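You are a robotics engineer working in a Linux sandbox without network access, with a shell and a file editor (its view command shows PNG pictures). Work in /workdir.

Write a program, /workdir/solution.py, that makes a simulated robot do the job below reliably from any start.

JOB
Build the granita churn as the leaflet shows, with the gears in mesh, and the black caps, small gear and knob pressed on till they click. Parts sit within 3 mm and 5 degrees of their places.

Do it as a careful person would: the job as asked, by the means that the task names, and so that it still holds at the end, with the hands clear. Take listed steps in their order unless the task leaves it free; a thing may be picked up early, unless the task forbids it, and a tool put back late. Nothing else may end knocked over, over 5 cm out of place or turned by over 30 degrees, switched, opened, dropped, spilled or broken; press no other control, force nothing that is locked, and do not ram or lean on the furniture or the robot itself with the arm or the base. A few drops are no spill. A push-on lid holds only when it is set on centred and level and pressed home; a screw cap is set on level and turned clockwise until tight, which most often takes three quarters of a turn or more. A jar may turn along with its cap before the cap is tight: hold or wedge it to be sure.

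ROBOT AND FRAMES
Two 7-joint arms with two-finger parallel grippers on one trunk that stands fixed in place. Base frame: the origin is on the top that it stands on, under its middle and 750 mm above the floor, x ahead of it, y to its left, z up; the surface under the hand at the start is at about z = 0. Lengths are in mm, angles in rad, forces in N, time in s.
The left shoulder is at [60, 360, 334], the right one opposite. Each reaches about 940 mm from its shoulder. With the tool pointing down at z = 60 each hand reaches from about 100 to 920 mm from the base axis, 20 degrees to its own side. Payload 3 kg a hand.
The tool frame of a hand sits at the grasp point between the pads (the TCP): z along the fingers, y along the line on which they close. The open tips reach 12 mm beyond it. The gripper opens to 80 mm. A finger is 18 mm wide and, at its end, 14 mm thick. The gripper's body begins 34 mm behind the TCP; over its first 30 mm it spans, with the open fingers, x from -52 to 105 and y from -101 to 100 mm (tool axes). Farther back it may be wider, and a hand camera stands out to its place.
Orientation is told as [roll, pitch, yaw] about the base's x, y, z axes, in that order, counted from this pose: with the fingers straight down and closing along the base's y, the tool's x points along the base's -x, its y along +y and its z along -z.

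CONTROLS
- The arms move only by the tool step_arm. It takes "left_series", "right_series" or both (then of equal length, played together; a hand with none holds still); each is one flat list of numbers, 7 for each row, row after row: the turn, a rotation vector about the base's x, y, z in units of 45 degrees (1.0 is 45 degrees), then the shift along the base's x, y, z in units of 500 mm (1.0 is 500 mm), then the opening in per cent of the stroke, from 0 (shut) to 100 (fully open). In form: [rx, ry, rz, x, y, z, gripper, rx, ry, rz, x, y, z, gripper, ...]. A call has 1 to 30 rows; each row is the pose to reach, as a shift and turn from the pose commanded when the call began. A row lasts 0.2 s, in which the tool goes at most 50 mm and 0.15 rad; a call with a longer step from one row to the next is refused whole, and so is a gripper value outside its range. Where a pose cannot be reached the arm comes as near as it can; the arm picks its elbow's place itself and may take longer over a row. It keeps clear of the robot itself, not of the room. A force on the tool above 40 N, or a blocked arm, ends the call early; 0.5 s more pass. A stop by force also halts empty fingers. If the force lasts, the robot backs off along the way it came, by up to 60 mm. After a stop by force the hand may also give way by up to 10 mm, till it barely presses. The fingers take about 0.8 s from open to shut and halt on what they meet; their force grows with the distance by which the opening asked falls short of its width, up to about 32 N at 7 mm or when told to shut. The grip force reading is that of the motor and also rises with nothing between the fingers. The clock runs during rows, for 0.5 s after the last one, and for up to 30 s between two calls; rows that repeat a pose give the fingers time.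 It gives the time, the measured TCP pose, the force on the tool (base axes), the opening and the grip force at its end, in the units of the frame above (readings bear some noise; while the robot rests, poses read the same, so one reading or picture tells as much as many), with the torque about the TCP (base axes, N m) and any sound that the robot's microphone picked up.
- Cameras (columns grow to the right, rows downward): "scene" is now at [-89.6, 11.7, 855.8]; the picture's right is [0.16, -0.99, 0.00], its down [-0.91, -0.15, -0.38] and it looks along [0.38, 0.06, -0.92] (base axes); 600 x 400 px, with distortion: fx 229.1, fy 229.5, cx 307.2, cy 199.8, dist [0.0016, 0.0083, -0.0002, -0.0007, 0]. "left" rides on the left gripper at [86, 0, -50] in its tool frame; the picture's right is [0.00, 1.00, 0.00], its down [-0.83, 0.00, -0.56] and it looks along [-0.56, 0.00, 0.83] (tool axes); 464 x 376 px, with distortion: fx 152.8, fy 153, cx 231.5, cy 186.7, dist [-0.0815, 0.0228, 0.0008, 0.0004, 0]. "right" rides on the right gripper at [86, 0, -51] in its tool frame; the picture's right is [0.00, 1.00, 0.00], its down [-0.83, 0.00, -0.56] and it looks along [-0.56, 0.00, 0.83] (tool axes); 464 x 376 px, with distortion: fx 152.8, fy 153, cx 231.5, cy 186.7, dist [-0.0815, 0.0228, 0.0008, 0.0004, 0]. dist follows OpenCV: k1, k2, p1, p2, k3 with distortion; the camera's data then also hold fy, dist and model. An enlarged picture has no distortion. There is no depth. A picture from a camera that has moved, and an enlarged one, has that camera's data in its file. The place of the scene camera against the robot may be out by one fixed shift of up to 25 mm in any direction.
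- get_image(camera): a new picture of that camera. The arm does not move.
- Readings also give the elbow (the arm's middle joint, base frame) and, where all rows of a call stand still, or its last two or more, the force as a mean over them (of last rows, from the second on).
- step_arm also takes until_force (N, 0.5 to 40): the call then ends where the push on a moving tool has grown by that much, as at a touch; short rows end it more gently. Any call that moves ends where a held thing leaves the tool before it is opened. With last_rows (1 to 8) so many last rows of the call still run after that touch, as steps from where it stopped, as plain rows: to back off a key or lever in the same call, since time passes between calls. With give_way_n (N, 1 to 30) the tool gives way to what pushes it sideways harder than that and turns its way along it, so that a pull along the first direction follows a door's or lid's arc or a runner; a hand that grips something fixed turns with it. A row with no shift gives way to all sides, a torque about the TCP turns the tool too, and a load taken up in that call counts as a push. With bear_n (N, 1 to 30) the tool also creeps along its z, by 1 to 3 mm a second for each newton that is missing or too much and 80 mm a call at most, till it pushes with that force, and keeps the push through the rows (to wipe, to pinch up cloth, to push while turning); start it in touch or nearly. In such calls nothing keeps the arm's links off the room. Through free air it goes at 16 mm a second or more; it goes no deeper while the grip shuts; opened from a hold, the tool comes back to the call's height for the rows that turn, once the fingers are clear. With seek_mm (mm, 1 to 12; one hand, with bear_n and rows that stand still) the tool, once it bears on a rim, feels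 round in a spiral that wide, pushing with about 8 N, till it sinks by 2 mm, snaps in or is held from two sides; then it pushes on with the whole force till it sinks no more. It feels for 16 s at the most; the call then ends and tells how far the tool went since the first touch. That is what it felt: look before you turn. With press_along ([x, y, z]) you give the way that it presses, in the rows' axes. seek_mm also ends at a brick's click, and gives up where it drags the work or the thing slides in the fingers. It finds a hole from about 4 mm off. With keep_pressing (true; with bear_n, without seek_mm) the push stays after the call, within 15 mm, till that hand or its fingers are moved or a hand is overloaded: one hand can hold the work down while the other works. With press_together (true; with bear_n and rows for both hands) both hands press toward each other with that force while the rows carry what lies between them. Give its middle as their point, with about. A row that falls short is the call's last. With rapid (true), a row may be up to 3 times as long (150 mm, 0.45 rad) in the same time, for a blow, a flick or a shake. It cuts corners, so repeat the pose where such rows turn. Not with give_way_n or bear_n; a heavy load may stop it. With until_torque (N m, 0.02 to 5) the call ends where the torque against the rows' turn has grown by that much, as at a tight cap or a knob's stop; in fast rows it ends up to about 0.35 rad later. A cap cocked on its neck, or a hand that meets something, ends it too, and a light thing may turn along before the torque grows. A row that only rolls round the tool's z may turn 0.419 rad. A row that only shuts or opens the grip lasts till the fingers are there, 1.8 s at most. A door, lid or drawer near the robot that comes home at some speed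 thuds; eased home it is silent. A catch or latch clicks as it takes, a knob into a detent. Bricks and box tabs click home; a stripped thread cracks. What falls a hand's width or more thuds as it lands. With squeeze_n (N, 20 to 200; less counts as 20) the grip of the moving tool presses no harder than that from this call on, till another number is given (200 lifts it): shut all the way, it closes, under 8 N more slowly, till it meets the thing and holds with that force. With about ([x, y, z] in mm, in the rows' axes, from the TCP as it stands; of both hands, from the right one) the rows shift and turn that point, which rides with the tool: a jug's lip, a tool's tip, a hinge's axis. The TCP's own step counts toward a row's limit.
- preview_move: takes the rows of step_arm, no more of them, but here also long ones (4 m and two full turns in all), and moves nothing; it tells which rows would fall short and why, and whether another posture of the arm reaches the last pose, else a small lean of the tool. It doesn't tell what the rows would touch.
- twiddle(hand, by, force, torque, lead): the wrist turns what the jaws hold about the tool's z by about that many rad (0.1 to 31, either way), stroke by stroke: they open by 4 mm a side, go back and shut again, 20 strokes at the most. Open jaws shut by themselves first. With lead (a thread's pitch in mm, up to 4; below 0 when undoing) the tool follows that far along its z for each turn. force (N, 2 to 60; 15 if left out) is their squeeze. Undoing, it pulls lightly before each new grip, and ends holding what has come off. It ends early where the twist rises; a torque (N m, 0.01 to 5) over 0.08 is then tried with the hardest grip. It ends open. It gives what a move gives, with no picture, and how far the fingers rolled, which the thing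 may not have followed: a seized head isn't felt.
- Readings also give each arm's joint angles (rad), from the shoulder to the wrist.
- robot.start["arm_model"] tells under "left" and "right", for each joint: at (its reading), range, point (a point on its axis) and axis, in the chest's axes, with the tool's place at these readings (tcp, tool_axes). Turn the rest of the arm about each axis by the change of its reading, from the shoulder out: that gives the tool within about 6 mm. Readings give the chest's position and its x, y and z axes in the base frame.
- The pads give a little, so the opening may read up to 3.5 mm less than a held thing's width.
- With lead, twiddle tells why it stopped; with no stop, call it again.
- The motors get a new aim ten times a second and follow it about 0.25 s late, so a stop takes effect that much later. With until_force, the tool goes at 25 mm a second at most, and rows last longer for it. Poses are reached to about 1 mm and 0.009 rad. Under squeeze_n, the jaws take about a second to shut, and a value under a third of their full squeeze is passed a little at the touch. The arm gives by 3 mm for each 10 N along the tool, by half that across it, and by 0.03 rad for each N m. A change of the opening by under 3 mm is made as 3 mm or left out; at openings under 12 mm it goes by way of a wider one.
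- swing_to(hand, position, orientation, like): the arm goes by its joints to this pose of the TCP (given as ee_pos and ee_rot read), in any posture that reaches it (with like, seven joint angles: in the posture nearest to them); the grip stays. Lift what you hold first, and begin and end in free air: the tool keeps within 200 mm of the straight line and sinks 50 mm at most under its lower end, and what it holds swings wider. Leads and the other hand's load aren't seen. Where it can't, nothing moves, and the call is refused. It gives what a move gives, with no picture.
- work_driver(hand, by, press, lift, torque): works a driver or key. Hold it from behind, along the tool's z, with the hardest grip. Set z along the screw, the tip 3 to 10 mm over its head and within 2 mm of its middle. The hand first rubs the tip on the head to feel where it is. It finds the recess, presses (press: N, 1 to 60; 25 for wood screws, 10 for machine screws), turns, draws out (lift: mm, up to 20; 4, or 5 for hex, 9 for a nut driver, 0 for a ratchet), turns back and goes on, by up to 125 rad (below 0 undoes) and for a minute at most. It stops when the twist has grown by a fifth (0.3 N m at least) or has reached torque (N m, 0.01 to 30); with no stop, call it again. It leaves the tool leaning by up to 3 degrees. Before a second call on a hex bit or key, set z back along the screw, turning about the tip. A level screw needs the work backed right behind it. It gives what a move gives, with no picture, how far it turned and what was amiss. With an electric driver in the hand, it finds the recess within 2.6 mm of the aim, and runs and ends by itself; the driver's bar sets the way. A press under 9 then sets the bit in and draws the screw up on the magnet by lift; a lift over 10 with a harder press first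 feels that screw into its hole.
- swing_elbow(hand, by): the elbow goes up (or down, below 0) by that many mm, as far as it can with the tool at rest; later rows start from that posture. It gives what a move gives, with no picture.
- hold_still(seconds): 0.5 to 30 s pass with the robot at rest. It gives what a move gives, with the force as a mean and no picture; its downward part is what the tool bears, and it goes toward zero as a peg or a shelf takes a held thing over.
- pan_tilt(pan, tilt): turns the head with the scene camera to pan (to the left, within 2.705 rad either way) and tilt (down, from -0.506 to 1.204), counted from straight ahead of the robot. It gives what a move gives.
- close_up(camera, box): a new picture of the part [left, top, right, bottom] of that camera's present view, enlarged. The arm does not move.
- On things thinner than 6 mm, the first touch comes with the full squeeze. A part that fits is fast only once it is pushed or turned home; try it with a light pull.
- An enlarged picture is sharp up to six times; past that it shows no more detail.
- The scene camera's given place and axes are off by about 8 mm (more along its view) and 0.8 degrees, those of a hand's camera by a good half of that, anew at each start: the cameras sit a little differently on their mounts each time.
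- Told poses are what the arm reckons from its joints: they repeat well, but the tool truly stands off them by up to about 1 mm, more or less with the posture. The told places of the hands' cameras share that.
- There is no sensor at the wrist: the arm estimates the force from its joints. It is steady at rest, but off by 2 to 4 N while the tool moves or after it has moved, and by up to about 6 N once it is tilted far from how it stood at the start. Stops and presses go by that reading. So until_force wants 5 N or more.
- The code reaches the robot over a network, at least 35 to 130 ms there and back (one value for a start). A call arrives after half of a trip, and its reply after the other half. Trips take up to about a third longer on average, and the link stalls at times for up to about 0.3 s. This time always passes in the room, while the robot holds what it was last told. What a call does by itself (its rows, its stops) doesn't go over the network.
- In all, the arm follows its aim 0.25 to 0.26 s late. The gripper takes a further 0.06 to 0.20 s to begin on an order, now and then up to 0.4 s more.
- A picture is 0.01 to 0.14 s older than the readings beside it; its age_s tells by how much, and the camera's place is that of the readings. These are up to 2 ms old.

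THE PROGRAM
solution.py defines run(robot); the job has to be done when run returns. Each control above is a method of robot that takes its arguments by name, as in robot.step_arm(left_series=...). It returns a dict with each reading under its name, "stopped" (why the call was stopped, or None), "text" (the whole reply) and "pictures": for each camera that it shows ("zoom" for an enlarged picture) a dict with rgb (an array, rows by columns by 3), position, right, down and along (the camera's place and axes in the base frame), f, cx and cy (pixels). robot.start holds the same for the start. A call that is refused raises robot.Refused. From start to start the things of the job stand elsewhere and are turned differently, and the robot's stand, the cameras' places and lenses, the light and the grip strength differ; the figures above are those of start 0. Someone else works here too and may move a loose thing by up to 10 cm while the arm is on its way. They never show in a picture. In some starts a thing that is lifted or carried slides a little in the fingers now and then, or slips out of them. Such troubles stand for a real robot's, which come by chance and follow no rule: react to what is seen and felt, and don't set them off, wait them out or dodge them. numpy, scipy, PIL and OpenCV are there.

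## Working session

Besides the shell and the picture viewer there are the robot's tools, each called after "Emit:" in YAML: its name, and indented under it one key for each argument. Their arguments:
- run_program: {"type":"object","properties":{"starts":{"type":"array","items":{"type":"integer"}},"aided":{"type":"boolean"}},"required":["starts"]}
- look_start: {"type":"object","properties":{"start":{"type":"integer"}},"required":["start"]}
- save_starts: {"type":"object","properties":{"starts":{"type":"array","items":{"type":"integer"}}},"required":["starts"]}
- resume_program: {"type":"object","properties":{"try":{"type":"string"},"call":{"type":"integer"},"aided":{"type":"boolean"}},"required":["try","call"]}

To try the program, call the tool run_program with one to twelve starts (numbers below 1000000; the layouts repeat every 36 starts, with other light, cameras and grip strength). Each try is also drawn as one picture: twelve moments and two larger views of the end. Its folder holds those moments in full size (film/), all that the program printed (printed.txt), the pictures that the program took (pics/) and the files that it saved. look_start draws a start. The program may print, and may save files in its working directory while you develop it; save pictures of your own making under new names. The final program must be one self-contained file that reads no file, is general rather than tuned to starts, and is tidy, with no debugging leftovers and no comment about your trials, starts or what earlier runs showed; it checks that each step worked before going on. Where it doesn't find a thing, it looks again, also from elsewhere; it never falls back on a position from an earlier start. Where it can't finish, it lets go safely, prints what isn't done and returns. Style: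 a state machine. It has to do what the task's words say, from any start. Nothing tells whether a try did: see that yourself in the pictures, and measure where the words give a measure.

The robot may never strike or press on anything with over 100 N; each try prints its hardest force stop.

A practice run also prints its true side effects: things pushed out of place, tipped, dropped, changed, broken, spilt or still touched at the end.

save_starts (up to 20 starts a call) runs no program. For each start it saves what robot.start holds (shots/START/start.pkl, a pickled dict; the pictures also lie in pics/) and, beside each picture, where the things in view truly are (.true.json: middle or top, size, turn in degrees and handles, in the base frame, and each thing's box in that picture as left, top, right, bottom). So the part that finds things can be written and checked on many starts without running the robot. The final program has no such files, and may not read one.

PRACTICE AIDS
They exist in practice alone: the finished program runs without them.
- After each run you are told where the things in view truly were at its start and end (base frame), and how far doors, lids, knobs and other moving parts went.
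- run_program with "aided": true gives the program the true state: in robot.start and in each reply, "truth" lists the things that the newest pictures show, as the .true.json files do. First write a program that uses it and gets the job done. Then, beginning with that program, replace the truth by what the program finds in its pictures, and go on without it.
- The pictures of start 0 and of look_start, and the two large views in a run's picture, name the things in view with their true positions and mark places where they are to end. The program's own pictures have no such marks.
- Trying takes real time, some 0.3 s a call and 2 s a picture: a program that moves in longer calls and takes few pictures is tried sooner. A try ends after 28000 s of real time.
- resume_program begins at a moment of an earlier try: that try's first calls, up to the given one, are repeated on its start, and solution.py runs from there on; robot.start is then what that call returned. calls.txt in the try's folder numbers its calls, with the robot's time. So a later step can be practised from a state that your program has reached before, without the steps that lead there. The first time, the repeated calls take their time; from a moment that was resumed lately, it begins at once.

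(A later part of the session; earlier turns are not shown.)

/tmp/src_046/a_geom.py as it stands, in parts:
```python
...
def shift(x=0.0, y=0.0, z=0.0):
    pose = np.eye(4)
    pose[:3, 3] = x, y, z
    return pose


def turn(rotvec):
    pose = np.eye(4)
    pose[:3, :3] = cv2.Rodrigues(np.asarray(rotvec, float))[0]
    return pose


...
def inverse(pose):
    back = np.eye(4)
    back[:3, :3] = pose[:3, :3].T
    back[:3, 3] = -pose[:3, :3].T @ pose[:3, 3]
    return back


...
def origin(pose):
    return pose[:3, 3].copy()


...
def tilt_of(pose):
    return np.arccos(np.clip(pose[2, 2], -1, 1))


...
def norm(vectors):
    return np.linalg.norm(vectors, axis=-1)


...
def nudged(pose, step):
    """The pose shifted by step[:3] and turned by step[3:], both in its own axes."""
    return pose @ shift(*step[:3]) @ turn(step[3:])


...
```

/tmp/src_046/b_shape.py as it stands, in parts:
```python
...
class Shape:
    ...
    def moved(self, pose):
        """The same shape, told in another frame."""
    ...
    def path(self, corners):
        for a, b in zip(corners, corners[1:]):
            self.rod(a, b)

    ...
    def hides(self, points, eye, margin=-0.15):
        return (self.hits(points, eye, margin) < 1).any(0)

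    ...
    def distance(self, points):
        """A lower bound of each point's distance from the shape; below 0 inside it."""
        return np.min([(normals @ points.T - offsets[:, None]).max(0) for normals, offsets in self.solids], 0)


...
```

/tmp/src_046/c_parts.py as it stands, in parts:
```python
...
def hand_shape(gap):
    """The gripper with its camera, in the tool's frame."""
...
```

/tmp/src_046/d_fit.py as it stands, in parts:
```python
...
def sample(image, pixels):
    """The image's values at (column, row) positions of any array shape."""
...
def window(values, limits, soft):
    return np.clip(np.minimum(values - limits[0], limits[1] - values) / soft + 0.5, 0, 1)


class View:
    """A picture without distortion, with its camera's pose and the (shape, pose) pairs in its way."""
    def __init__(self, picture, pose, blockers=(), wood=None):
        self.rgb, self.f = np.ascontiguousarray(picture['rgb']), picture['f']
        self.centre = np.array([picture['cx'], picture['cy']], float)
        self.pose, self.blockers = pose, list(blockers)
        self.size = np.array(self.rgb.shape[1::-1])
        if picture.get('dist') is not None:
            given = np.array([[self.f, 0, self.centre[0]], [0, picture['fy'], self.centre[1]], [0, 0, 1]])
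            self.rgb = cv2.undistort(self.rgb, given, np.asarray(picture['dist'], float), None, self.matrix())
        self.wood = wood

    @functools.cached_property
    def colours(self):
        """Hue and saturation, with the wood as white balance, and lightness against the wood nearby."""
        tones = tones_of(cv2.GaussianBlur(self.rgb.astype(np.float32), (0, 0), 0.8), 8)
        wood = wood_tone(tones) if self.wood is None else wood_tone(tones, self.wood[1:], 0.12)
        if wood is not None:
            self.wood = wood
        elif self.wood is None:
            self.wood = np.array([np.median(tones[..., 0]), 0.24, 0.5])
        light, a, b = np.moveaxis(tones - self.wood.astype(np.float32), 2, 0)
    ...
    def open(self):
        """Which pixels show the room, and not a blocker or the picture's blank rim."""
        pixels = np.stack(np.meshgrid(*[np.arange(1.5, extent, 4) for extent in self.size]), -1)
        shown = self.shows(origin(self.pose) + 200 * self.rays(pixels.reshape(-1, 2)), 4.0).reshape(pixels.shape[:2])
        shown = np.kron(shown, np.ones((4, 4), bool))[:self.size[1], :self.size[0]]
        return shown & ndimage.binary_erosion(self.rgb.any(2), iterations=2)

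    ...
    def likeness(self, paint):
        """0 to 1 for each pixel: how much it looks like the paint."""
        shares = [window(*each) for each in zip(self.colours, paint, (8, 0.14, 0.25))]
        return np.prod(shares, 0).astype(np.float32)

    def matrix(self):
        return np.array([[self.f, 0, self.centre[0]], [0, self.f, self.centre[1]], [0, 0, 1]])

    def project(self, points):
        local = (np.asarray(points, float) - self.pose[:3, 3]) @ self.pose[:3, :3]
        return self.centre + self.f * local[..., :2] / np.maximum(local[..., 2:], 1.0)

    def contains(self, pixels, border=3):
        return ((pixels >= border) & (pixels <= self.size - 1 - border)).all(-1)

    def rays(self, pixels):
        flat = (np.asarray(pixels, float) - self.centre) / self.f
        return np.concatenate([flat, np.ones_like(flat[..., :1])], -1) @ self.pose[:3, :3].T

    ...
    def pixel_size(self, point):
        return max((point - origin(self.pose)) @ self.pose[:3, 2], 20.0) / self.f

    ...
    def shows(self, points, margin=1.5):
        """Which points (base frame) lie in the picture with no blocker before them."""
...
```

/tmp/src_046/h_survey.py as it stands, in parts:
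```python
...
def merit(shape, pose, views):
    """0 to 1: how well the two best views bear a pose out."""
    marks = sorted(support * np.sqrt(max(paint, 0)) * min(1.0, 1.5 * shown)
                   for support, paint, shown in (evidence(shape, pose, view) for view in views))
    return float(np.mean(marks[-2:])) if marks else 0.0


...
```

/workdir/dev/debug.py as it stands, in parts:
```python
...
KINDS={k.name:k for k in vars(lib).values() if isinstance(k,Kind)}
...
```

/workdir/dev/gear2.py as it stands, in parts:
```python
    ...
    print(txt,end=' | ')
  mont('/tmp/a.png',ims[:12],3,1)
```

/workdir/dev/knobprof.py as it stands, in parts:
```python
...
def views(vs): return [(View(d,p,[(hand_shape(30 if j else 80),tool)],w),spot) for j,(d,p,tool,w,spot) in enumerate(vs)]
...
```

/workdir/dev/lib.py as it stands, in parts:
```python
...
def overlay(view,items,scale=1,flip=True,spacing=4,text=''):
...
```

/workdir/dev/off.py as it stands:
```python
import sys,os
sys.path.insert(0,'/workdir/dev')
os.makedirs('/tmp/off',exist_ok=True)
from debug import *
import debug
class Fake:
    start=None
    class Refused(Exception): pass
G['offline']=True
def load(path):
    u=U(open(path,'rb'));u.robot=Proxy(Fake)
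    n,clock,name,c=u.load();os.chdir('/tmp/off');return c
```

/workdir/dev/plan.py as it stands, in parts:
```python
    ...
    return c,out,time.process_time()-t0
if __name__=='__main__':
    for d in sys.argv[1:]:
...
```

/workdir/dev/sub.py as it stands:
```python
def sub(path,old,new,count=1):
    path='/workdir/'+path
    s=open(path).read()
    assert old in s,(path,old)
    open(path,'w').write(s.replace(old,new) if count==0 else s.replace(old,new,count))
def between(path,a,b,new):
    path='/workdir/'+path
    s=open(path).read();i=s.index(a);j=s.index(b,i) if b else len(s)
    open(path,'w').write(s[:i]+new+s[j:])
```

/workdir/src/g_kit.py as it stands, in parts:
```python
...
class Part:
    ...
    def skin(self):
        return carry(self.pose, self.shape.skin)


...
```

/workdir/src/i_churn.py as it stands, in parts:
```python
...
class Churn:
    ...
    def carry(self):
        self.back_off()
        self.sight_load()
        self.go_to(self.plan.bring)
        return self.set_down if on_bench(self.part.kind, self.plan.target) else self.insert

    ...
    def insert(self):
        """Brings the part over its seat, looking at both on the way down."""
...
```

```bash
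cd /workdir && grep -h "DROP\|TROUBLE" runs/048_*/log.txt | cut -c1-150
```

```text
 159.3 DROP cap [ 52.  51. -23.] ('locking cap', [297.0, -95.0, 94.0], 'tilt', 3, 'away', 1)
 217.9 DROP small gear [  85.   86. -105.] ('small gear', [341.0, -452.0, 11.0], 'tilt', 0, 'away', 5)
 274.6 DROP bridge [100.   9. -17.] ('gear bridge', [264.0, -96.0, 10.0], 'tilt', 127, 'away', 23)
 318.1 DROP lid [ -2.  41. -23.] ('can lid', [219.0, 55.0, 14.0], 'tilt', 0, 'away', 1)
 369.9 DROP paddle [ 14.  72. -22.] ('churn paddle', [431.0, -422.0, 27.0], 'tilt', 90, 'away', 176)
 427.9 DROP chiller pack [ 98. -20. -11.] ('chiller pack', [379.0, 49.0, 115.0], 'tilt', 90, 'away', 51)
 489.9 DROP chiller pack [-25.  68. -14.] ('chiller pack', [474.0, -278.0, 10.0], 'tilt', 90, 'away', 152)
 541.9 DROP chiller pack [-88.   2. -36.] ('chiller pack', [403.0, -93.0, 132.0], 'tilt', 2, 'away', 5)
 593.4 DROP chiller pack [-142.  -48.  -14.] ('chiller pack', [442.0, 85.0, 47.0], 'tilt', 0, 'away', 0)
 643.6 DROP can [ -56. -206.  -27.] ('freezing can', [362.0, -152.0, 102.0], 'tilt', 48, 'away', 57)
 145.3 DROP lid [-59. -14. -20.] ('can lid', [195.0, -194.0, 14.0], 'tilt', 0, 'away', 1)
 172.3 TROUBLE the large gear is not where it was
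 172.3 TROUBLE the large gear is not where it was
 228.2 DROP paddle [200. 166. -33.] ('churn paddle', [164.0, -436.0, 27.0], 'tilt', 90, 'away', 134)
 280.6 DROP chiller pack [-70.  22. -22.] ('chiller pack', [510.0, -73.0, 10.0], 'tilt', 90, 'away', 131)
 322.5 TROUBLE the left arm fell short of its pose
 368.8 DROP can [ -22. -181.  -25.] ('freezing can', [366.0, -383.0, 102.0], 'tilt', 51, 'away', 52)
 422.6 DROP chiller pack [-55.  57. -23.] ('chiller pack', [349.0, -30.0, 10.0], 'tilt', 90, 'away', 82)
 480.1 DROP chiller pack [ 139. -125.  -36.] ('chiller pack', [352.0, -204.0, 10.0], 'tilt', 90, 'away', 90)
 142.0 DROP lid [ 76. -51. -14.] ('can lid', [250.0, 186.0, 14.0], 'tilt', 180, 'away', 97)
 191.1 DROP large gear [-28.  42. -27.] ('large gear', [482.0, -335.0, 13.0], 'tilt', 0, 'away', 2)
 252.5 DROP bridge [247.  79. -10.] ('gear bridge', [329.0, 8.0, 13.0], 'tilt', 0, 'away', 31)
 254.9 TROUBLE the left arm was stopped on its way: stopped (left hand): the force on the tool passed its limit at 40 N (the readings are from after t
 306.9 DROP cap [  40.  219. -101.] ('locking cap', [350.0, -267.0, 9.0], 'tilt', 0, 'away', 10)
 362.1 DROP paddle [-134.   81.  -92.] ('churn paddle', [213.0, -151.0, 27.0], 'tilt', 90, 'away', 125)
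 415.2 DROP chiller pack [ 45.  18. -13.] ('chiller pack', [252.0, 98.0, 10.0], 'tilt', 90, 'away', 74)
 467.2 DROP chiller pack [111.  31. -25.] ('chiller pack', [501.0, 268.0, 10.0], 'tilt', 90, 'away', 67)
 511.7 DROP chiller pack [ -9. -70. -15.] ('chiller pack', [345.0, 265.0, 10.0], 'tilt', 90, 'away', 114)
 575.0 DROP chiller pack [-27. 109. -33.] ('chiller pack', [192.0, 320.0, 33.0], 'tilt', 90, 'away', 66)
 643.3 DROP can [  23. -128.  -25.] ('freezing can', [438.0, -42.0, 102.0], 'tilt', 52, 'away', 38)
 146.7 DROP cap [ 63.   2. -27.] ('locking cap', [452.0, -312.0, 10.0], 'tilt', 89, 'away', 17)
 208.6 DROP large gear [-31.  76. -29.] ('large gear', [400.0, -126.0, 8.0], 'tilt', 160, 'away', 48)
 265.4 DROP lid [  1. -61. -13.] ('can lid', [171.0, 246.0, 14.0], 'tilt', 180, 'away', 167)
 320.1 DROP small gear [126.  56. -25.] ('small gear', [310.0, -207.0, 12.0], 'tilt', 121, 'away', 142)
 370.9 DROP bridge [ 56. 169. -20.] ('gear bridge', [275.0, 161.0, 10.0], 'tilt', 127, 'away', 27)
 429.6 DROP paddle [-84. 312. -20.] ('churn paddle', [456.0, 26.0, 77.0], 'tilt', 57, 'away', 87)
 453.1 TROUBLE the right hand has lost its load
 500.5 DROP chiller pack [ 22.  93. -17.] ('chiller pack', [405.0, 200.0, 33.0], 'tilt', 90, 'away', 107)
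 550.1 DROP chiller pack [194.  19. -23.] ('chiller pack', [331.0, 52.0, 132.0], 'tilt', 0, 'away', 1)
 588.4 TROUBLE the right arm fell short of its pose
 637.2 DROP can [-115. -126.  -83.] ('freezing can', [425.0, 193.0, 85.0], 'tilt', 16, 'away', 10)
 154.2 DROP bridge [152.  50. -21.] ('gear bridge', [228.0, -97.0, 15.0], 'tilt', 90, 'away', 70)
 205.6 DROP large gear [ -4. 118. -24.] ('large gear', [509.0, -166.0, 29.0], 'tilt', 59, 'away', 65)
 232.1 TROUBLE the lid is not where it was
 232.1 TROUBLE the lid is not where it was
 278.0 DROP cap [ 61.  59. -38.] ('locking cap', [227.0, -749.0, 9.0], 'tilt', 0, 'away', 317)
 331.2 DROP paddle [  76. -117.  -97.] ('churn paddle', [521.0, -564.0, 27.0], 'tilt', 90, 'away', 147)
 383.2 DROP chiller pack [ 59.  50. -28.] ('chiller pack', [328.0, 178.0, 15.0], 'tilt', 90, 'away', 83)
 428.4 DROP chiller pack [-78.  90. -26.] ('chiller pack', [495.0, 368.0, 18.0], 'tilt', 100, 'away', 73)
 485.4 DROP chiller pack [129. -81. -27.] ('chiller pack', [77.0, -125.0, 33.0], 'tilt', 90, 'away', 206)
 539.2 DROP chiller pack [-79. -33.  -1.] ('chiller pack', [437.0, 223.0, 10.0], 'tilt', 90, 'away', 214)
 585.6 DROP can [ 48. -44. -31.] ('freezing can', [415.0, 26.0, 53.0], 'tilt', 0, 'away', 29)
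 160.6 DROP cap [ -40.   74. -104.] ('locking cap', [271.0, -124.0, 10.0], 'tilt', 90, 'away', 60)
 218.4 DROP lid [139.  -7.  -3.] ('can lid', [415.0, 168.0, 115.0], 'tilt', 10, 'away', 4)
 287.3 DROP large gear [139.  39. -33.] ('large gear', [413.0, -266.0, 13.0], 'tilt', 0, 'away', 1)
 303.2 TROUBLE the paddle is not where it was
 303.2 TROUBLE the paddle is not where it was
 353.1 DROP chiller pack [ 90. -91.  -2.] ('chiller pack', [400.0, 285.0, 10.0], 'tilt', 90, 'away', 76)
 418.4 DROP chiller pack [  87. -171.  -15.] ('chiller pack', [274.0, -99.0, 10.0], 'tilt', 90, 'away', 74)
 465.2 DROP chiller pack [ 82. -48. -23.] ('chiller pack', [80.0, -126.0, 16.0], 'tilt', 90, 'away', 253)
 492.0 TROUBLE the right hand has lost its load
 112.4 TROUBLE the large gear is not where it was
 112.4 TROUBLE the large gear is not where it was
 164.5 DROP cap [ 69.  76. -27.] ('locking cap', [319.0, -46.0, 9.0], 'tilt', 180, 'away', 27)
 211.7 DROP bridge [116. 104. -26.] ('gear bridge', [327.0, -40.0, 13.0], 'tilt', 0, 'away', 8)
 271.4 DROP lid [124. -35.  -2.] ('can lid', [434.0, 133.0, 14.0], 'tilt', 180, 'away', 45)
 321.8 DROP paddle [  6.  69. -28.] ('churn paddle', [372.0, -297.0, 27.0], 'tilt', 90, 'away', 189)
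 370.4 DROP chiller pack [ 36.  57. -24.] ('chiller pack', [368.0, 343.0, 10.0], 'tilt', 90, 'away', 60)
 427.4 DROP chiller pack [ 41. -54. -97.] ('chiller pack', [288.0, -1.0, 54.0], 'tilt', 15, 'away', 12)
 454.8 TROUBLE the right arm fell short of its pose
 467.6 TROUBLE the chiller pack is not where it was
 467.6 TROUBLE the chiller pack is not where it was
 515.8 DROP can [  24. -205.  -32.] ('freezing can', [484.0, 14.0, 137.0], 'tilt', 2, 'away', 3)
```

```bash
cd /workdir && cat dev/slips.py | head -40; python3 dev/slips.py 2>&1 | cut -c1-220 | tail -50
```

```text
import glob,re,sys
for f in sorted(glob.glob('/workdir/runs/*/log.txt')):
    L=open(f).read().split('\n')
    if any('FORCED' in l for l in L): continue
    for i,l in enumerate(L):
        if 'TROUBLE' in l and 'lost its load' in l:
            j=max(k for k in range(i) if 'STATE carry' in L[k] and 'STATE grasp' in ''.join(L[max(0,k-14):k]))
            st=[x for x in L[:i] if 'STATE' in x][-1].split()
            moves=[x for x in L[j:i] if '->' in x]
            pos=lambda x:re.search(r'-> (\[.*?\])',x).group(1)
            p0=pos([x for x in L[:j] if '->' in x][-1])
            new=[x for x in L[i:i+60] if 'NEW' in x][:2]
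            print(f.split('/')[3],st[2],' '.join(st[4:-2]),'dt',round(float(l.split()[0])-float(L[j].split()[0]),1),'n',len(moves),p0,'->',pos(moves[-1]),'|',' ; '.join(x.split('NEW')[1].split('was')[0] for x in new))
036_start40 carry knob dt 2.0 n 2 [159.0, -211.2, 15.5] -> [159.6, -208.8, 51.9] |  crank knob [131.0, -144.0, 9.0] 98.0 87  ;  crank knob [360.0, 119.0, 9.0] -147.0 87 
036_start75 carry can dt 2.7 n 2 [438.9, 130.7, 107.9] -> [440.6, 130.6, 238.1] |  freezing can [562.0, 205.0, 42.0] -59.0 90 
037_start77 carry lid dt 2.3 n 2 [305.2, 216.2, 25.9] -> [305.4, 216.3, 130.2] |  can lid [308.0, 218.0, 14.0] 14.0 0 
039_start72 lower bridge dt 14.7 n 11 [146.6, 19.5, 15.6] -> [387.0, 17.0, 165.2] |  gear bridge [392.0, 17.0, 153.0] -91.0 0 
040_start82 lower chiller pack dt 19.2 n 12 [469.5, -200.4, 88.9] -> [353.0, -415.3, 119.8] |  chiller pack [351.0, -415.0, 59.0] -178.0 0 
040_start82 carry chiller pack dt 1.7 n 1 [249.8, -186.4, 94.4] -> [249.7, -186.3, 129.8] |  chiller pack [237.0, -189.0, 47.0] -171.0 0 
043_start139 carry cap dt 5.8 n 3 [190.2, -441.5, 16.2] -> [322.3, -309.5, 209.5] |  locking cap [341.0, -322.0, 9.0] -28.0 180 
044_start101 carry cap dt 6.1 n 3 [180.7, -246.9, 16.7] -> [273.0, -171.4, 187.4] |  locking cap [211.0, -369.0, 10.0] -106.0 90  ;  locking cap [371.0, -103.0, 159.0] 67.0 0 
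044_start123 carry chiller pack dt 1.5 n 1 [343.6, 385.7, 89.2] -> [343.4, 385.8, 123.6] |  chiller pack [351.0, 387.0, 47.0] 24.0 0 
044_start123 carry chiller pack dt 1.5 n 1 [265.0, 290.2, 88.6] -> [265.0, 290.2, 124.5] |  chiller pack [266.0, 289.0, 47.0] 111.0 0 
044_start123 carry bridge dt 1.5 n 1 [230.9, -147.2, 14.1] -> [230.4, -147.1, 47.9] |  gear bridge [234.0, -151.0, 13.0] -156.0 0 
044_start130 carry chiller pack dt 3.1 n 2 [414.8, 238.6, 90.1] -> [415.1, 238.0, 220.6] |  chiller pack [350.0, 265.0, 10.0] -123.0 90 
044_start130 carry chiller pack dt 2.9 n 2 [320.6, 200.9, 90.8] -> [321.0, 201.2, 217.7] |  chiller pack [376.0, 144.0, 33.0] -136.0 90  ;  chiller pack [322.0, 220.0, 33.0] -17.0 90 
044_start66 carry chiller pack dt 2.8 n 2 [477.4, 243.8, 88.6] -> [477.6, 244.1, 217.1] | 
044_start66 carry knob dt 7.5 n 3 [571.1, -284.7, 16.3] -> [535.7, -289.8, 198.6] |  crank knob [693.0, -378.0, 9.0] -55.0 87 
044_start66 set_down knob dt 15.7 n 7 [691.6, -378.2, 16.2] -> [236.2, -132.7, 31.0] |  crank knob [241.0, -142.0, 9.0] -149.0 87 
045_start153 carry chiller pack dt 2.8 n 2 [450.2, 190.1, 89.6] -> [451.3, 190.4, 210.8] |  chiller pack [451.0, 199.0, 47.0] -65.0 0 
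045_start157 carry chiller pack dt 2.0 n 2 [290.7, 56.9, 88.1] -> [290.6, 56.7, 137.1] |  chiller pack [289.0, 79.0, 47.0] 93.0 0  ;  chiller pack [367.0, 11.0, 47.0] -138.0 0 
045_start157 carry chiller pack dt 4.7 n 3 [333.1, 64.5, 87.6] -> [369.5, 3.8, 260.3] |  chiller pack [367.0, 11.0, 47.0] -138.0 0 
046_start180 carry chiller pack dt 4.4 n 3 [402.6, 328.3, 87.8] -> [445.9, 226.2, 268.0] |  chiller pack [488.0, 335.0, 10.0] 54.0 90  ;  freezing can [430.0, 214.0, 53.0] 135.0 0 
046_start181 carry chiller pack dt 2.8 n 2 [490.0, 148.7, 87.3] -> [489.8, 149.2, 218.4] |  chiller pack [491.0, 147.0, 47.0] 101.0 0  ;  chiller pack [469.0, 55.0, 33.0] -153.0 90 
046_start181 carry chiller pack dt 2.7 n 2 [492.3, 148.1, 88.0] -> [491.4, 147.8, 208.3] |  chiller pack [469.0, 55.0, 33.0] -153.0 90  ;  spindle holder [425.0, 435.0, 15.0] -90.0 0 
046_start184 carry paddle dt 2.9 n 2 [415.3, -341.7, 122.7] -> [416.6, -343.3, 252.9] |  churn paddle [506.0, -315.0, 27.0] -20.0 90  ;  leaflet [581.0, -77.0, 133.0] -90.0 0 
046_start192 lower chiller pack dt 20.2 n 13 [275.3, 209.7, 89.1] -> [369.2, -186.8, 120.1] |  chiller pack [369.0, -187.0, 59.0] 0.0 0 
046_start192 carry can dt 1.6 n 1 [375.4, 81.0, 107.8] -> [375.2, 81.1, 141.6] |  freezing can [359.0, 49.0, 53.0] -6.0 0 
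046_start192 carry lid dt 2.7 n 2 [182.6, 88.4, 24.2] -> [182.6, 89.9, 154.1] |  can lid [186.0, 90.0, 14.0] -109.0 0 
Traceback (most recent call last):
  File "/workdir/dev/slips.py", line 7, in <module>
    j=max(k for k in range(i) if 'STATE carry' in L[k] and 'STATE grasp' in ''.join(L[max(0,k-14):k]))
ValueError: max() iterable argument is empty
```

```bash
cd /workdir && cat > dev/hd.py <<'EOF'
"""Heap dataset."""
from off import *
def views_of(l): 
    return [View(p,pose,[(hand_shape(round(gap)),tool)],wood) for p,pose,tool,wood,gap in l]
def cases():
    out=[]
    for f in sorted(glob.glob('/workdir/runs/*/heaps.pkl')):
        for i,o in enumerate(pickle.load(open(f,'rb'))):
            if o['t'] and o['close']: o['id']=f.split('/')[3].replace('_start','-')+'.%d'%i;out.append(o)
    return out
def regular(o):
    k=KINDS[o['kind']];t=o['t']
    for r in k.rests:
        s=r.shape.skin;mid=(s[:,2].min()+s[:,2].max())/2
        if abs(np.degrees(tilt_of(r.pose))-t['tilt'])<3.5 and abs(mid-t['centre'][2])<2.5: return True
    return False
if __name__=='__main__':
    C=[o for o in cases() if not regular(o)];ims=[]
    for o in C:
        v=views_of(o['close'])[0];print(o['id'],o['kind'],o['t']['centre'],o['t']['tilt'],len(o['close']),v.size,round(v.pixel_size(np.array(o['t']['centre'])),2))
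        ims.append(cv2.resize(overlay(v,[],text=o['id']),(300,243)))
    while len(ims)%6: ims.append(ims[0]*0)
    cv2.imwrite('/tmp/a.png',np.vstack([np.hstack(ims[i:i+6]) for i in range(0,len(ims),6)]))
EOF
cd dev && python3 hd.py
```

```text
048-182.0 cap [297.0, -95.0, 94.0] 3 3 [464 380] 0.3
048-182.2 bridge [264.0, -96.0, 10.0] 127 3 [464 380] 0.62
048-182.5 chiller pack [379.0, 49.0, 115.0] 90 3 [464 380] 0.4
048-182.7 chiller pack [403.0, -93.0, 132.0] 2 3 [464 380] 0.4
048-182.9 can [362.0, -152.0, 102.0] 48 3 [464 380] 0.48
048-186.3 can [366.0, -383.0, 102.0] 51 3 [464 380] 0.49
048-188.0 lid [250.0, 186.0, 14.0] 180 3 [464 380] 0.33
048-188.8 can [438.0, -42.0, 102.0] 52 3 [464 380] 0.47
048-189.1 large gear [400.0, -126.0, 8.0] 160 3 [464 380] 0.24
048-189.2 lid [171.0, 246.0, 14.0] 180 2 [464 380] 0.41
048-189.3 small gear [310.0, -207.0, 12.0] 121 3 [464 380] 0.22
048-189.4 bridge [275.0, 161.0, 10.0] 127 3 [464 380] 0.59
048-189.5 paddle [456.0, 26.0, 77.0] 57 3 [464 380] 0.56
048-189.7 chiller pack [331.0, 52.0, 132.0] 0 3 [464 380] 0.39
048-189.8 can [425.0, 193.0, 85.0] 16 3 [464 380] 0.46
048-192.0 bridge [228.0, -97.0, 15.0] 90 3 [464 380] 0.6
048-192.1 large gear [509.0, -166.0, 29.0] 59 3 [464 380] 0.26
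048-192.4 chiller pack [328.0, 178.0, 15.0] 90 3 [464 380] 0.38
048-192.5 chiller pack [495.0, 368.0, 18.0] 100 2 [464 380] 0.33
048-194.1 lid [415.0, 168.0, 115.0] 10 3 [464 380] 0.34
048-194.5 chiller pack [80.0, -126.0, 16.0] 90 3 [464 380] 0.32
048-196.2 lid [434.0, 133.0, 14.0] 180 3 [464 380] 0.33
048-196.5 chiller pack [288.0, -1.0, 54.0] 15 3 [464 380] 0.39
048-196.6 can [484.0, 14.0, 137.0] 2 3 [464 380] 0.51
```

View /tmp/a.png

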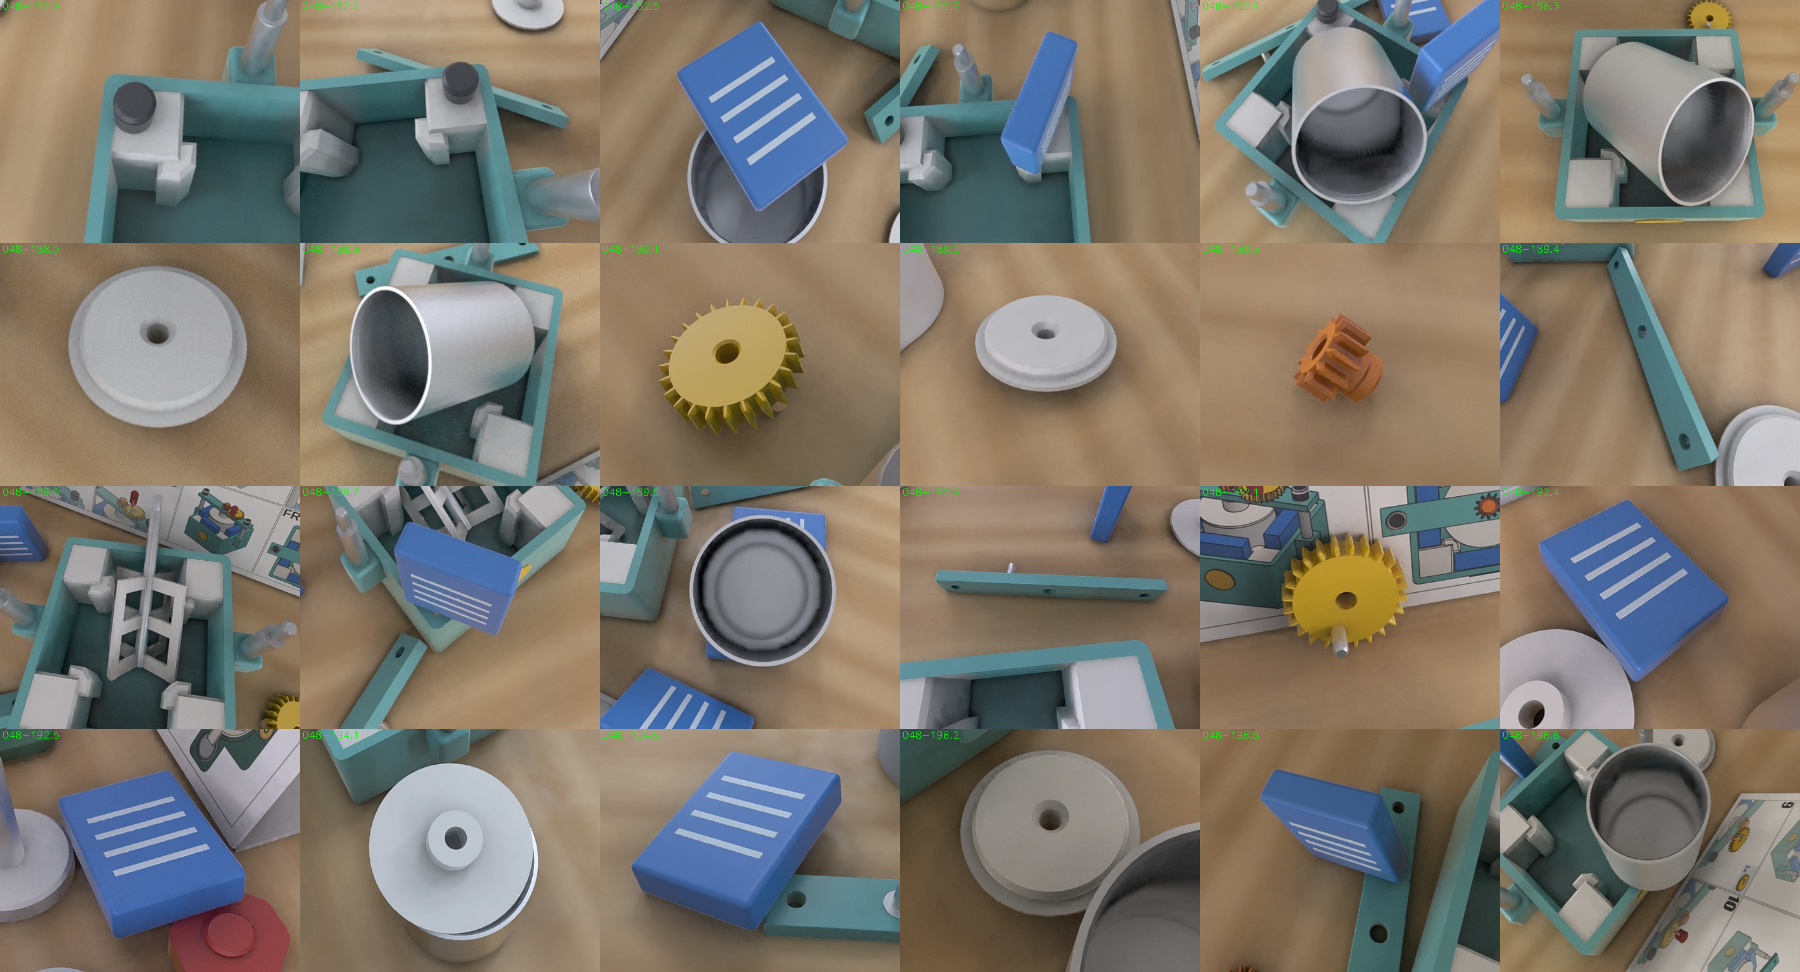

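```bash
cd /workdir && cat > dev/loc1.py <<'EOF'
from hd import *
lib.fit=debug._fit;lib.settle=debug._settle;lib.candidates=debug._cand;lib.identify=debug._id
fit=debug._fit
def paint_hull(paint, views, low, high, pitch):
    grid=np.stack(np.meshgrid(*[np.arange(a,b,pitch) for a,b in zip(low,high)],indexing='ij'),-1)
    shares=[]
    for view in views:
        px=view.project(grid)
        shares.append(np.where(view.contains(px),sample(cv2.blur(view.likeness(paint),(5,5)),px),0.5))
    return grid,np.prod(shares,0)**(1.5/len(views))
def paint_poses(shape, views, near, reach, known, count=300):
    dice=np.random.default_rng(0)
    middle=(shape.skin.min(0)+shape.skin.max(0))/2
    radius=norm(shape.skin-middle).max();pitch=max(2,min(5,radius/10),reach/45)
    low=np.r_[near[:2]-reach-radius,0];high=np.r_[near[:2]+reach+radius,200]
    grid,hull=paint_hull(shape.paint,views,low,high,pitch)
    for kind,pose in known:
        m=hull>0.05
        hull[m]*=KINDS[kind].shape.distance(carry(inverse(pose),grid[m]))>3
    hull=ndimage.gaussian_filter(hull,0.7)
    inner=shape.skin[dice.choice(len(shape.skin),70)]
    cloud=middle+dice.uniform(-1,1,(6000,3))*(np.ptp(shape.skin,axis=0)/2+18)
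    d=cKDTree(shape.skin).query(cloud)[0]
    outer=cloud[(shape.distance(cloud)>0)&(d>min(6,radius/4))&(d<min(18,radius*.7))][:90]
    points=np.vstack([inner,outer])-middle;weights=np.r_[np.full(len(inner),1/len(inner)),np.full(len(outer),-0.6/len(outer))]
    def score(turns,places):
        p=points@turns.as_matrix().transpose(0,2,1)+places[:,None]
        v=ndimage.map_coordinates(hull,np.moveaxis((p-low)/pitch,-1,0),order=1)
        return v@weights+np.minimum(p[:,:len(inner),2].min(1),0)/30
    odds=ndimage.gaussian_filter(hull,radius/3/pitch).ravel().astype(float)**3+1e-12
    places=grid.reshape(-1,3)[dice.choice(odds.size,count,p=odds/odds.sum())];turns=Rotation.random(count,random_state=1)
    marks=score(turns,places)
    for size in np.geomspace(0.5,0.04,70):
        t=Rotation.from_rotvec(dice.normal(size=(count,3))*size)*turns;p=places+dice.normal(size=(count,3))*size*radius/2
        m=score(t,p);b=m>marks
        turns=Rotation.from_quat(np.where(b[:,None],t.as_quat(),turns.as_quat()));places=np.where(b[:,None],p,places);marks=np.maximum(m,marks)
    out=[];trees=[]
    for i in marks.argsort()[::-1]:
        T=np.eye(4);T[:3,:3]=turns[int(i)].as_matrix();T[:3,3]=places[i];T=T@shift(*-middle)
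        s=carry(T,inner)
        if all(tr.query(s)[0].max()>radius/7+2 for tr in trees):
            out.append((marks[i],T));trees.append(cKDTree(carry(T,shape.skin)))
        if len(out)>=12: break
    return out,middle,radius
def locate(shape,views,near,reach,known):
    seeds,middle,radius=paint_poses(shape,views,near,reach,known)
    centred=shape.moved(shift(*-middle));free=np.r_[[radius/3]*3,[0.4]*3]
    size=np.mean([v.pixel_size(near) for v in views]);r0=radius/6/size
    def refine(T,r=r0):
        p,s=fit(centred,T,views,free,np.round(np.geomspace(max(r,4),2,6)));return merit(centred,p,views),s,p
    res=[]
    for m,T in seeds:
        T=T@shift(*middle)
        res+=[refine(T),refine(T@turn(X*PI))]
    res.sort(key=lambda e:-e[0]);first=res[0][0]
    dice=np.random.default_rng(1)
    for i in range(30):
        if res[0][0]>0.75: break
        res.append(refine(nudged(res[i%3][2],dice.normal(size=6)*free/2.5)));res.sort(key=lambda e:-e[0])
    return first,res[0][0],res[0][1],res[0][2]@shift(*-middle)
if __name__=='__main__':
    which=sys.argv[1];C=[o for o in cases() if not regular(o) and (len(sys.argv)<3 or o['kind'] in sys.argv[2:])];ims=[]
    for o in C:
        k=KINDS[o['kind']];shape=k.rests[-1].shape.moved(inverse(k.rests[-1].pose));views=views_of(o[which]);t=time.time()
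        c=np.array(o['t']['centre']);near,reach=(c+(12,-10,0),35) if which=='close' else (o['was']*(1,1,0),190)
        if not views: continue
        first,m,s,T=locate(shape,views,near,reach,o['parts']);sk=carry(T,shape.skin);mid=carry(T,(shape.skin.min(0)+shape.skin.max(0))/2)
        print(o['id'],o['kind'],'first %.2f merit %.2f sup %.2f'%(first,m,s),'err',norm(mid-c).round(1),'tilt',round(np.degrees(tilt_of(T))),o['t']['tilt'],'%.1fs'%(time.time()-t),flush=True)
        ims.append(cv2.resize(overlay(views[0],[(shape,T)],text=o['id']),(300,243)))
    while len(ims)%6: ims.append(ims[0]*0)
    cv2.imwrite('/tmp/%s.png'%which,np.vstack([np.hstack(ims[i:i+6]) for i in range(0,len(ims),6)]))
EOF
cd dev && (timeout 560 python3 loc1.py seek > /tmp/l_seek.txt 2>&1 & timeout 560 python3 loc1.py close; wait; cat /tmp/l_seek.txt)
```

```text
048-182.0 cap first 0.36 merit 0.44 sup 0.41 err 10.4 tilt 160 3 2.2s
048-182.2 bridge first 0.17 merit 0.18 sup 0.23 err 129.9 tilt 145 127 3.5s
048-182.5 chiller pack first 0.48 merit 0.72 sup 0.78 err 4.8 tilt 90 90 4.8s
048-182.7 chiller pack first 0.66 merit 0.66 sup 0.53 err 7.4 tilt 12 2 4.8s
048-182.9 can first 0.42 merit 0.42 sup 0.42 err 19.8 tilt 171 48 3.2s
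048-186.3 can first 0.44 merit 0.72 sup 0.80 err 2.5 tilt 129 51 3.3s
048-188.0 lid first 0.59 merit 0.59 sup 0.55 err 1.7 tilt 179 180 3.6s
048-188.8 can first 0.75 merit 0.75 sup 0.84 err 0.7 tilt 52 52 1.6s
048-189.1 large gear first 0.84 merit 0.84 sup 0.79 err 0.8 tilt 159 160 3.5s
048-189.2 lid first 0.71 merit 0.71 sup 0.69 err 1.1 tilt 179 180 2.2s
048-189.3 small gear first 0.48 merit 0.55 sup 0.49 err 4.2 tilt 101 121 4.6s
048-189.4 bridge first 0.22 merit 0.32 sup 0.45 err 107.4 tilt 93 127 2.6s
048-189.5 paddle first 0.26 merit 0.33 sup 0.41 err 121.4 tilt 37 57 3.3s
048-189.7 chiller pack first 0.63 merit 0.79 sup 0.81 err 4.6 tilt 180 0 2.4s
048-189.8 can first 0.93 merit 0.93 sup 0.98 err 0.1 tilt 16 16 1.6s
048-192.0 bridge first 0.01 merit 0.06 sup 0.14 err 125.8 tilt 32 90 2.5s
048-192.1 large gear first 0.80 merit 0.80 sup 0.74 err 13.9 tilt 120 59 3.5s
048-192.4 chiller pack first 0.84 merit 0.84 sup 0.72 err 0.6 tilt 89 90 2.5s
048-192.5 chiller pack first 0.84 merit 0.84 sup 0.88 err 1.0 tilt 100 100 1.7s
048-194.1 lid first 0.17 merit 0.93 sup 0.92 err 1.6 tilt 10 10 2.8s
048-194.5 chiller pack first 0.85 merit 0.85 sup 0.87 err 0.9 tilt 90 90 2.5s
048-196.2 lid first 0.61 merit 0.61 sup 0.60 err 0.3 tilt 180 180 3.6s
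048-196.5 chiller pack first 0.95 merit 0.95 sup 0.86 err 0.6 tilt 165 15 2.2s
048-196.6 can first 0.83 merit 0.83 sup 0.93 err 0.5 tilt 2 2 1.6s
048-182.0 cap first 0.59 merit 0.82 sup 0.87 err 1.1 tilt 3 3 1.0s
048-182.2 bridge first 0.24 merit 0.30 sup 0.31 err 137.9 tilt 147 127 4.1s
048-182.5 chiller pack first 0.49 merit 0.57 sup 0.59 err 32.4 tilt 105 90 3.9s
048-182.7 chiller pack first 0.73 merit 0.73 sup 0.74 err 6.0 tilt 6 2 3.9s
048-182.9 can first 0.85 merit 0.85 sup 0.92 err 1.3 tilt 132 48 1.9s
048-186.3 can first 0.83 merit 0.83 sup 0.97 err 0.3 tilt 128 51 2.1s
048-188.0 lid first 0.90 merit 0.90 sup 0.87 err 1.6 tilt 178 180 1.8s
048-188.8 can first 0.30 merit 0.42 sup 0.43 err 5.0 tilt 126 52 3.1s
048-189.1 large gear first 0.73 merit 0.84 sup 0.82 err 8.9 tilt 137 160 3.6s
048-189.2 lid first 0.91 merit 0.91 sup 0.88 err 2.0 tilt 178 180 1.8s
048-189.3 small gear first 0.81 merit 0.81 sup 0.82 err 6.2 tilt 119 121 1.3s
048-189.4 bridge first 0.26 merit 0.42 sup 0.44 err 200.6 tilt 139 127 3.1s
048-189.5 paddle first 0.35 merit 0.42 sup 0.53 err 36.5 tilt 24 57 3.9s
048-189.7 chiller pack first 0.59 merit 0.59 sup 0.60 err 181.4 tilt 49 0 3.6s
048-189.8 can first 0.62 merit 0.77 sup 0.82 err 3.6 tilt 163 16 1.7s
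048-192.0 bridge first 0.36 merit 0.36 sup 0.39 err 184.0 tilt 122 90 4.5s
048-192.1 large gear first 0.61 merit 0.67 sup 0.75 err 8.3 tilt 104 59 5.5s
048-192.4 chiller pack first 0.90 merit 0.90 sup 0.97 err 0.3 tilt 90 90 2.2s
048-192.5 chiller pack first 0.91 merit 0.91 sup 0.97 err 1.2 tilt 100 100 2.2s
048-194.1 lid first 0.32 merit 0.40 sup 0.42 err 27.4 tilt 35 10 3.2s
048-194.5 chiller pack first 0.89 merit 0.89 sup 0.96 err 196.0 tilt 89 90 2.0s
048-196.2 lid first 0.79 merit 0.79 sup 0.73 err 0.6 tilt 169 180 1.8s
048-196.5 chiller pack first 0.19 merit 0.29 sup 0.49 err 176.1 tilt 38 15 2.4s
048-196.6 can first 0.33 merit 0.36 sup 0.43 err 22.1 tilt 45 2 3.4s
```

```bash
cd /workdir && python3 - <<'EOF'
import sys;sys.path.insert(0,'dev')
from sub import *
sub('src/d_fit.py','''        self.wood = wood

    @functools.cached_property
    def colours''','''        self.wood, self.unclaimed = wood, np.float32(1)

    @functools.cached_property
    def colours''')
between('src/d_fit.py','''    @functools.cached_property
    def open(self):''','''    def matrix(self):''','''    def mask(self, test):
        """What a test on points far along the lines of sight tells for each pixel."""
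        pixels = np.stack(np.meshgrid(*[np.arange(1.5, extent, 4) for extent in self.size]), -1)
        passed = test(origin(self.pose) + 2000 * self.rays(pixels.reshape(-1, 2))).reshape(pixels.shape[:2])
        return np.kron(passed, np.ones((4, 4), bool))[:self.size[1], :self.size[0]]

    @functools.cached_property
    def open(self):
        """Which pixels show the room, and not a blocker or the picture's blank rim."""
        return self.mask(lambda points: self.shows(points, 4.0)) & ndimage.binary_erosion(self.rgb.any(2), iterations=2)

    def claim(self, shape, pose):
        """From now on the pixels that a known thing covers hardly count as paint."""
        back = inverse(pose)
        covered = self.mask(lambda points: shape.hides(carry(back, points), carry(back, origin(self.pose)), 2.0))
        self.unclaimed = np.where(covered, np.float32(0.15), self.unclaimed)

    @functools.lru_cache(maxsize=16)
    def colour_match(self, paint):
        shares = [window(*each) for each in zip(self.colours, paint, (8, 0.14, 0.25))]
        return np.prod(shares, 0).astype(np.float32)

    def likeness(self, paint):
        """0 to 1 for each pixel: how much it looks like the paint."""
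        return self.colour_match(paint) * self.unclaimed

''')
EOF
cat dev/sub.py; sed -n 60,110p src/d_fit.py
```

```text
def sub(path,old,new,count=1):
    path='/workdir/'+path
    s=open(path).read()
    assert old in s,(path,old)
    open(path,'w').write(s.replace(old,new) if count==0 else s.replace(old,new,count))
def between(path,a,b,new):
    path='/workdir/'+path
    s=open(path).read();i=s.index(a);j=s.index(b,i) if b else len(s)
    open(path,'w').write(s[:i]+new+s[j:])
        tones = tones_of(cv2.GaussianBlur(self.rgb.astype(np.float32), (0, 0), 0.8), 8)
        wood = wood_tone(tones) if self.wood is None else wood_tone(tones, self.wood[1:], 0.12)
        if wood is not None:
            self.wood = wood
        elif self.wood is None:
            self.wood = np.array([np.median(tones[..., 0]), 0.24, 0.5])
        light, a, b = np.moveaxis(tones - self.wood.astype(np.float32), 2, 0)
        wooden = (np.hypot(a, b) < 0.12).astype(np.float32)
        nearby = cv2.blur(light * wooden, (61, 61)) / (cv2.blur(wooden, (61, 61)) + 0.03)
        return np.degrees(np.arctan2(b + 0.52, a + 0.26)) % 360, np.hypot(a + 0.26, b + 0.52), light - nearby

    def mask(self, test):
        """What a test on points far along the lines of sight tells for each pixel."""
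        pixels = np.stack(np.meshgrid(*[np.arange(1.5, extent, 4) for extent in self.size]), -1)
        passed = test(origin(self.pose) + 2000 * self.rays(pixels.reshape(-1, 2))).reshape(pixels.shape[:2])
        return np.kron(passed, np.ones((4, 4), bool))[:self.size[1], :self.size[0]]

    def open(self):
        """Which pixels show the room, and not a blocker or the picture's blank rim."""
        return self.mask(lambda points: self.shows(points, 4.0)) & ndimage.binary_erosion(self.rgb.any(2), iterations=2)

    def claim(self, shape, pose):
        """From now on the pixels that a known thing covers hardly count as paint."""
        back = inverse(pose)
        covered = self.mask(lambda points: shape.hides(carry(back, points), carry(back, origin(self.pose)), 2.0))
        self.unclaimed = np.where(covered, np.float32(0.15), self.unclaimed)

    def colour_match(self, paint):
        shares = [window(*each) for each in zip(self.colours, paint, (8, 0.14, 0.25))]
        return np.prod(shares, 0).astype(np.float32)

    def likeness(self, paint):
        """0 to 1 for each pixel: how much it looks like the paint."""
        return self.colour_match(paint) * self.unclaimed

    def matrix(self):
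        return np.array([[self.f, 0, self.centre[0]], [0, self.f, self.centre[1]], [0, 0, 1]])

    def project(self, points):
        local = (np.asarray(points, float) - self.pose[:3, 3]) @ self.pose[:3, :3]
        return self.centre + self.f * local[..., :2] / np.maximum(local[..., 2:], 1.0)

    def contains(self, pixels, border=3):
        return ((pixels >= border) & (pixels <= self.size - 1 - border)).all(-1)

    def rays(self, pixels):
        flat = (np.asarray(pixels, float) - self.centre) / self.f
        return np.concatenate([flat, np.ones_like(flat[..., :1])], -1) @ self.pose[:3, :3].T
```

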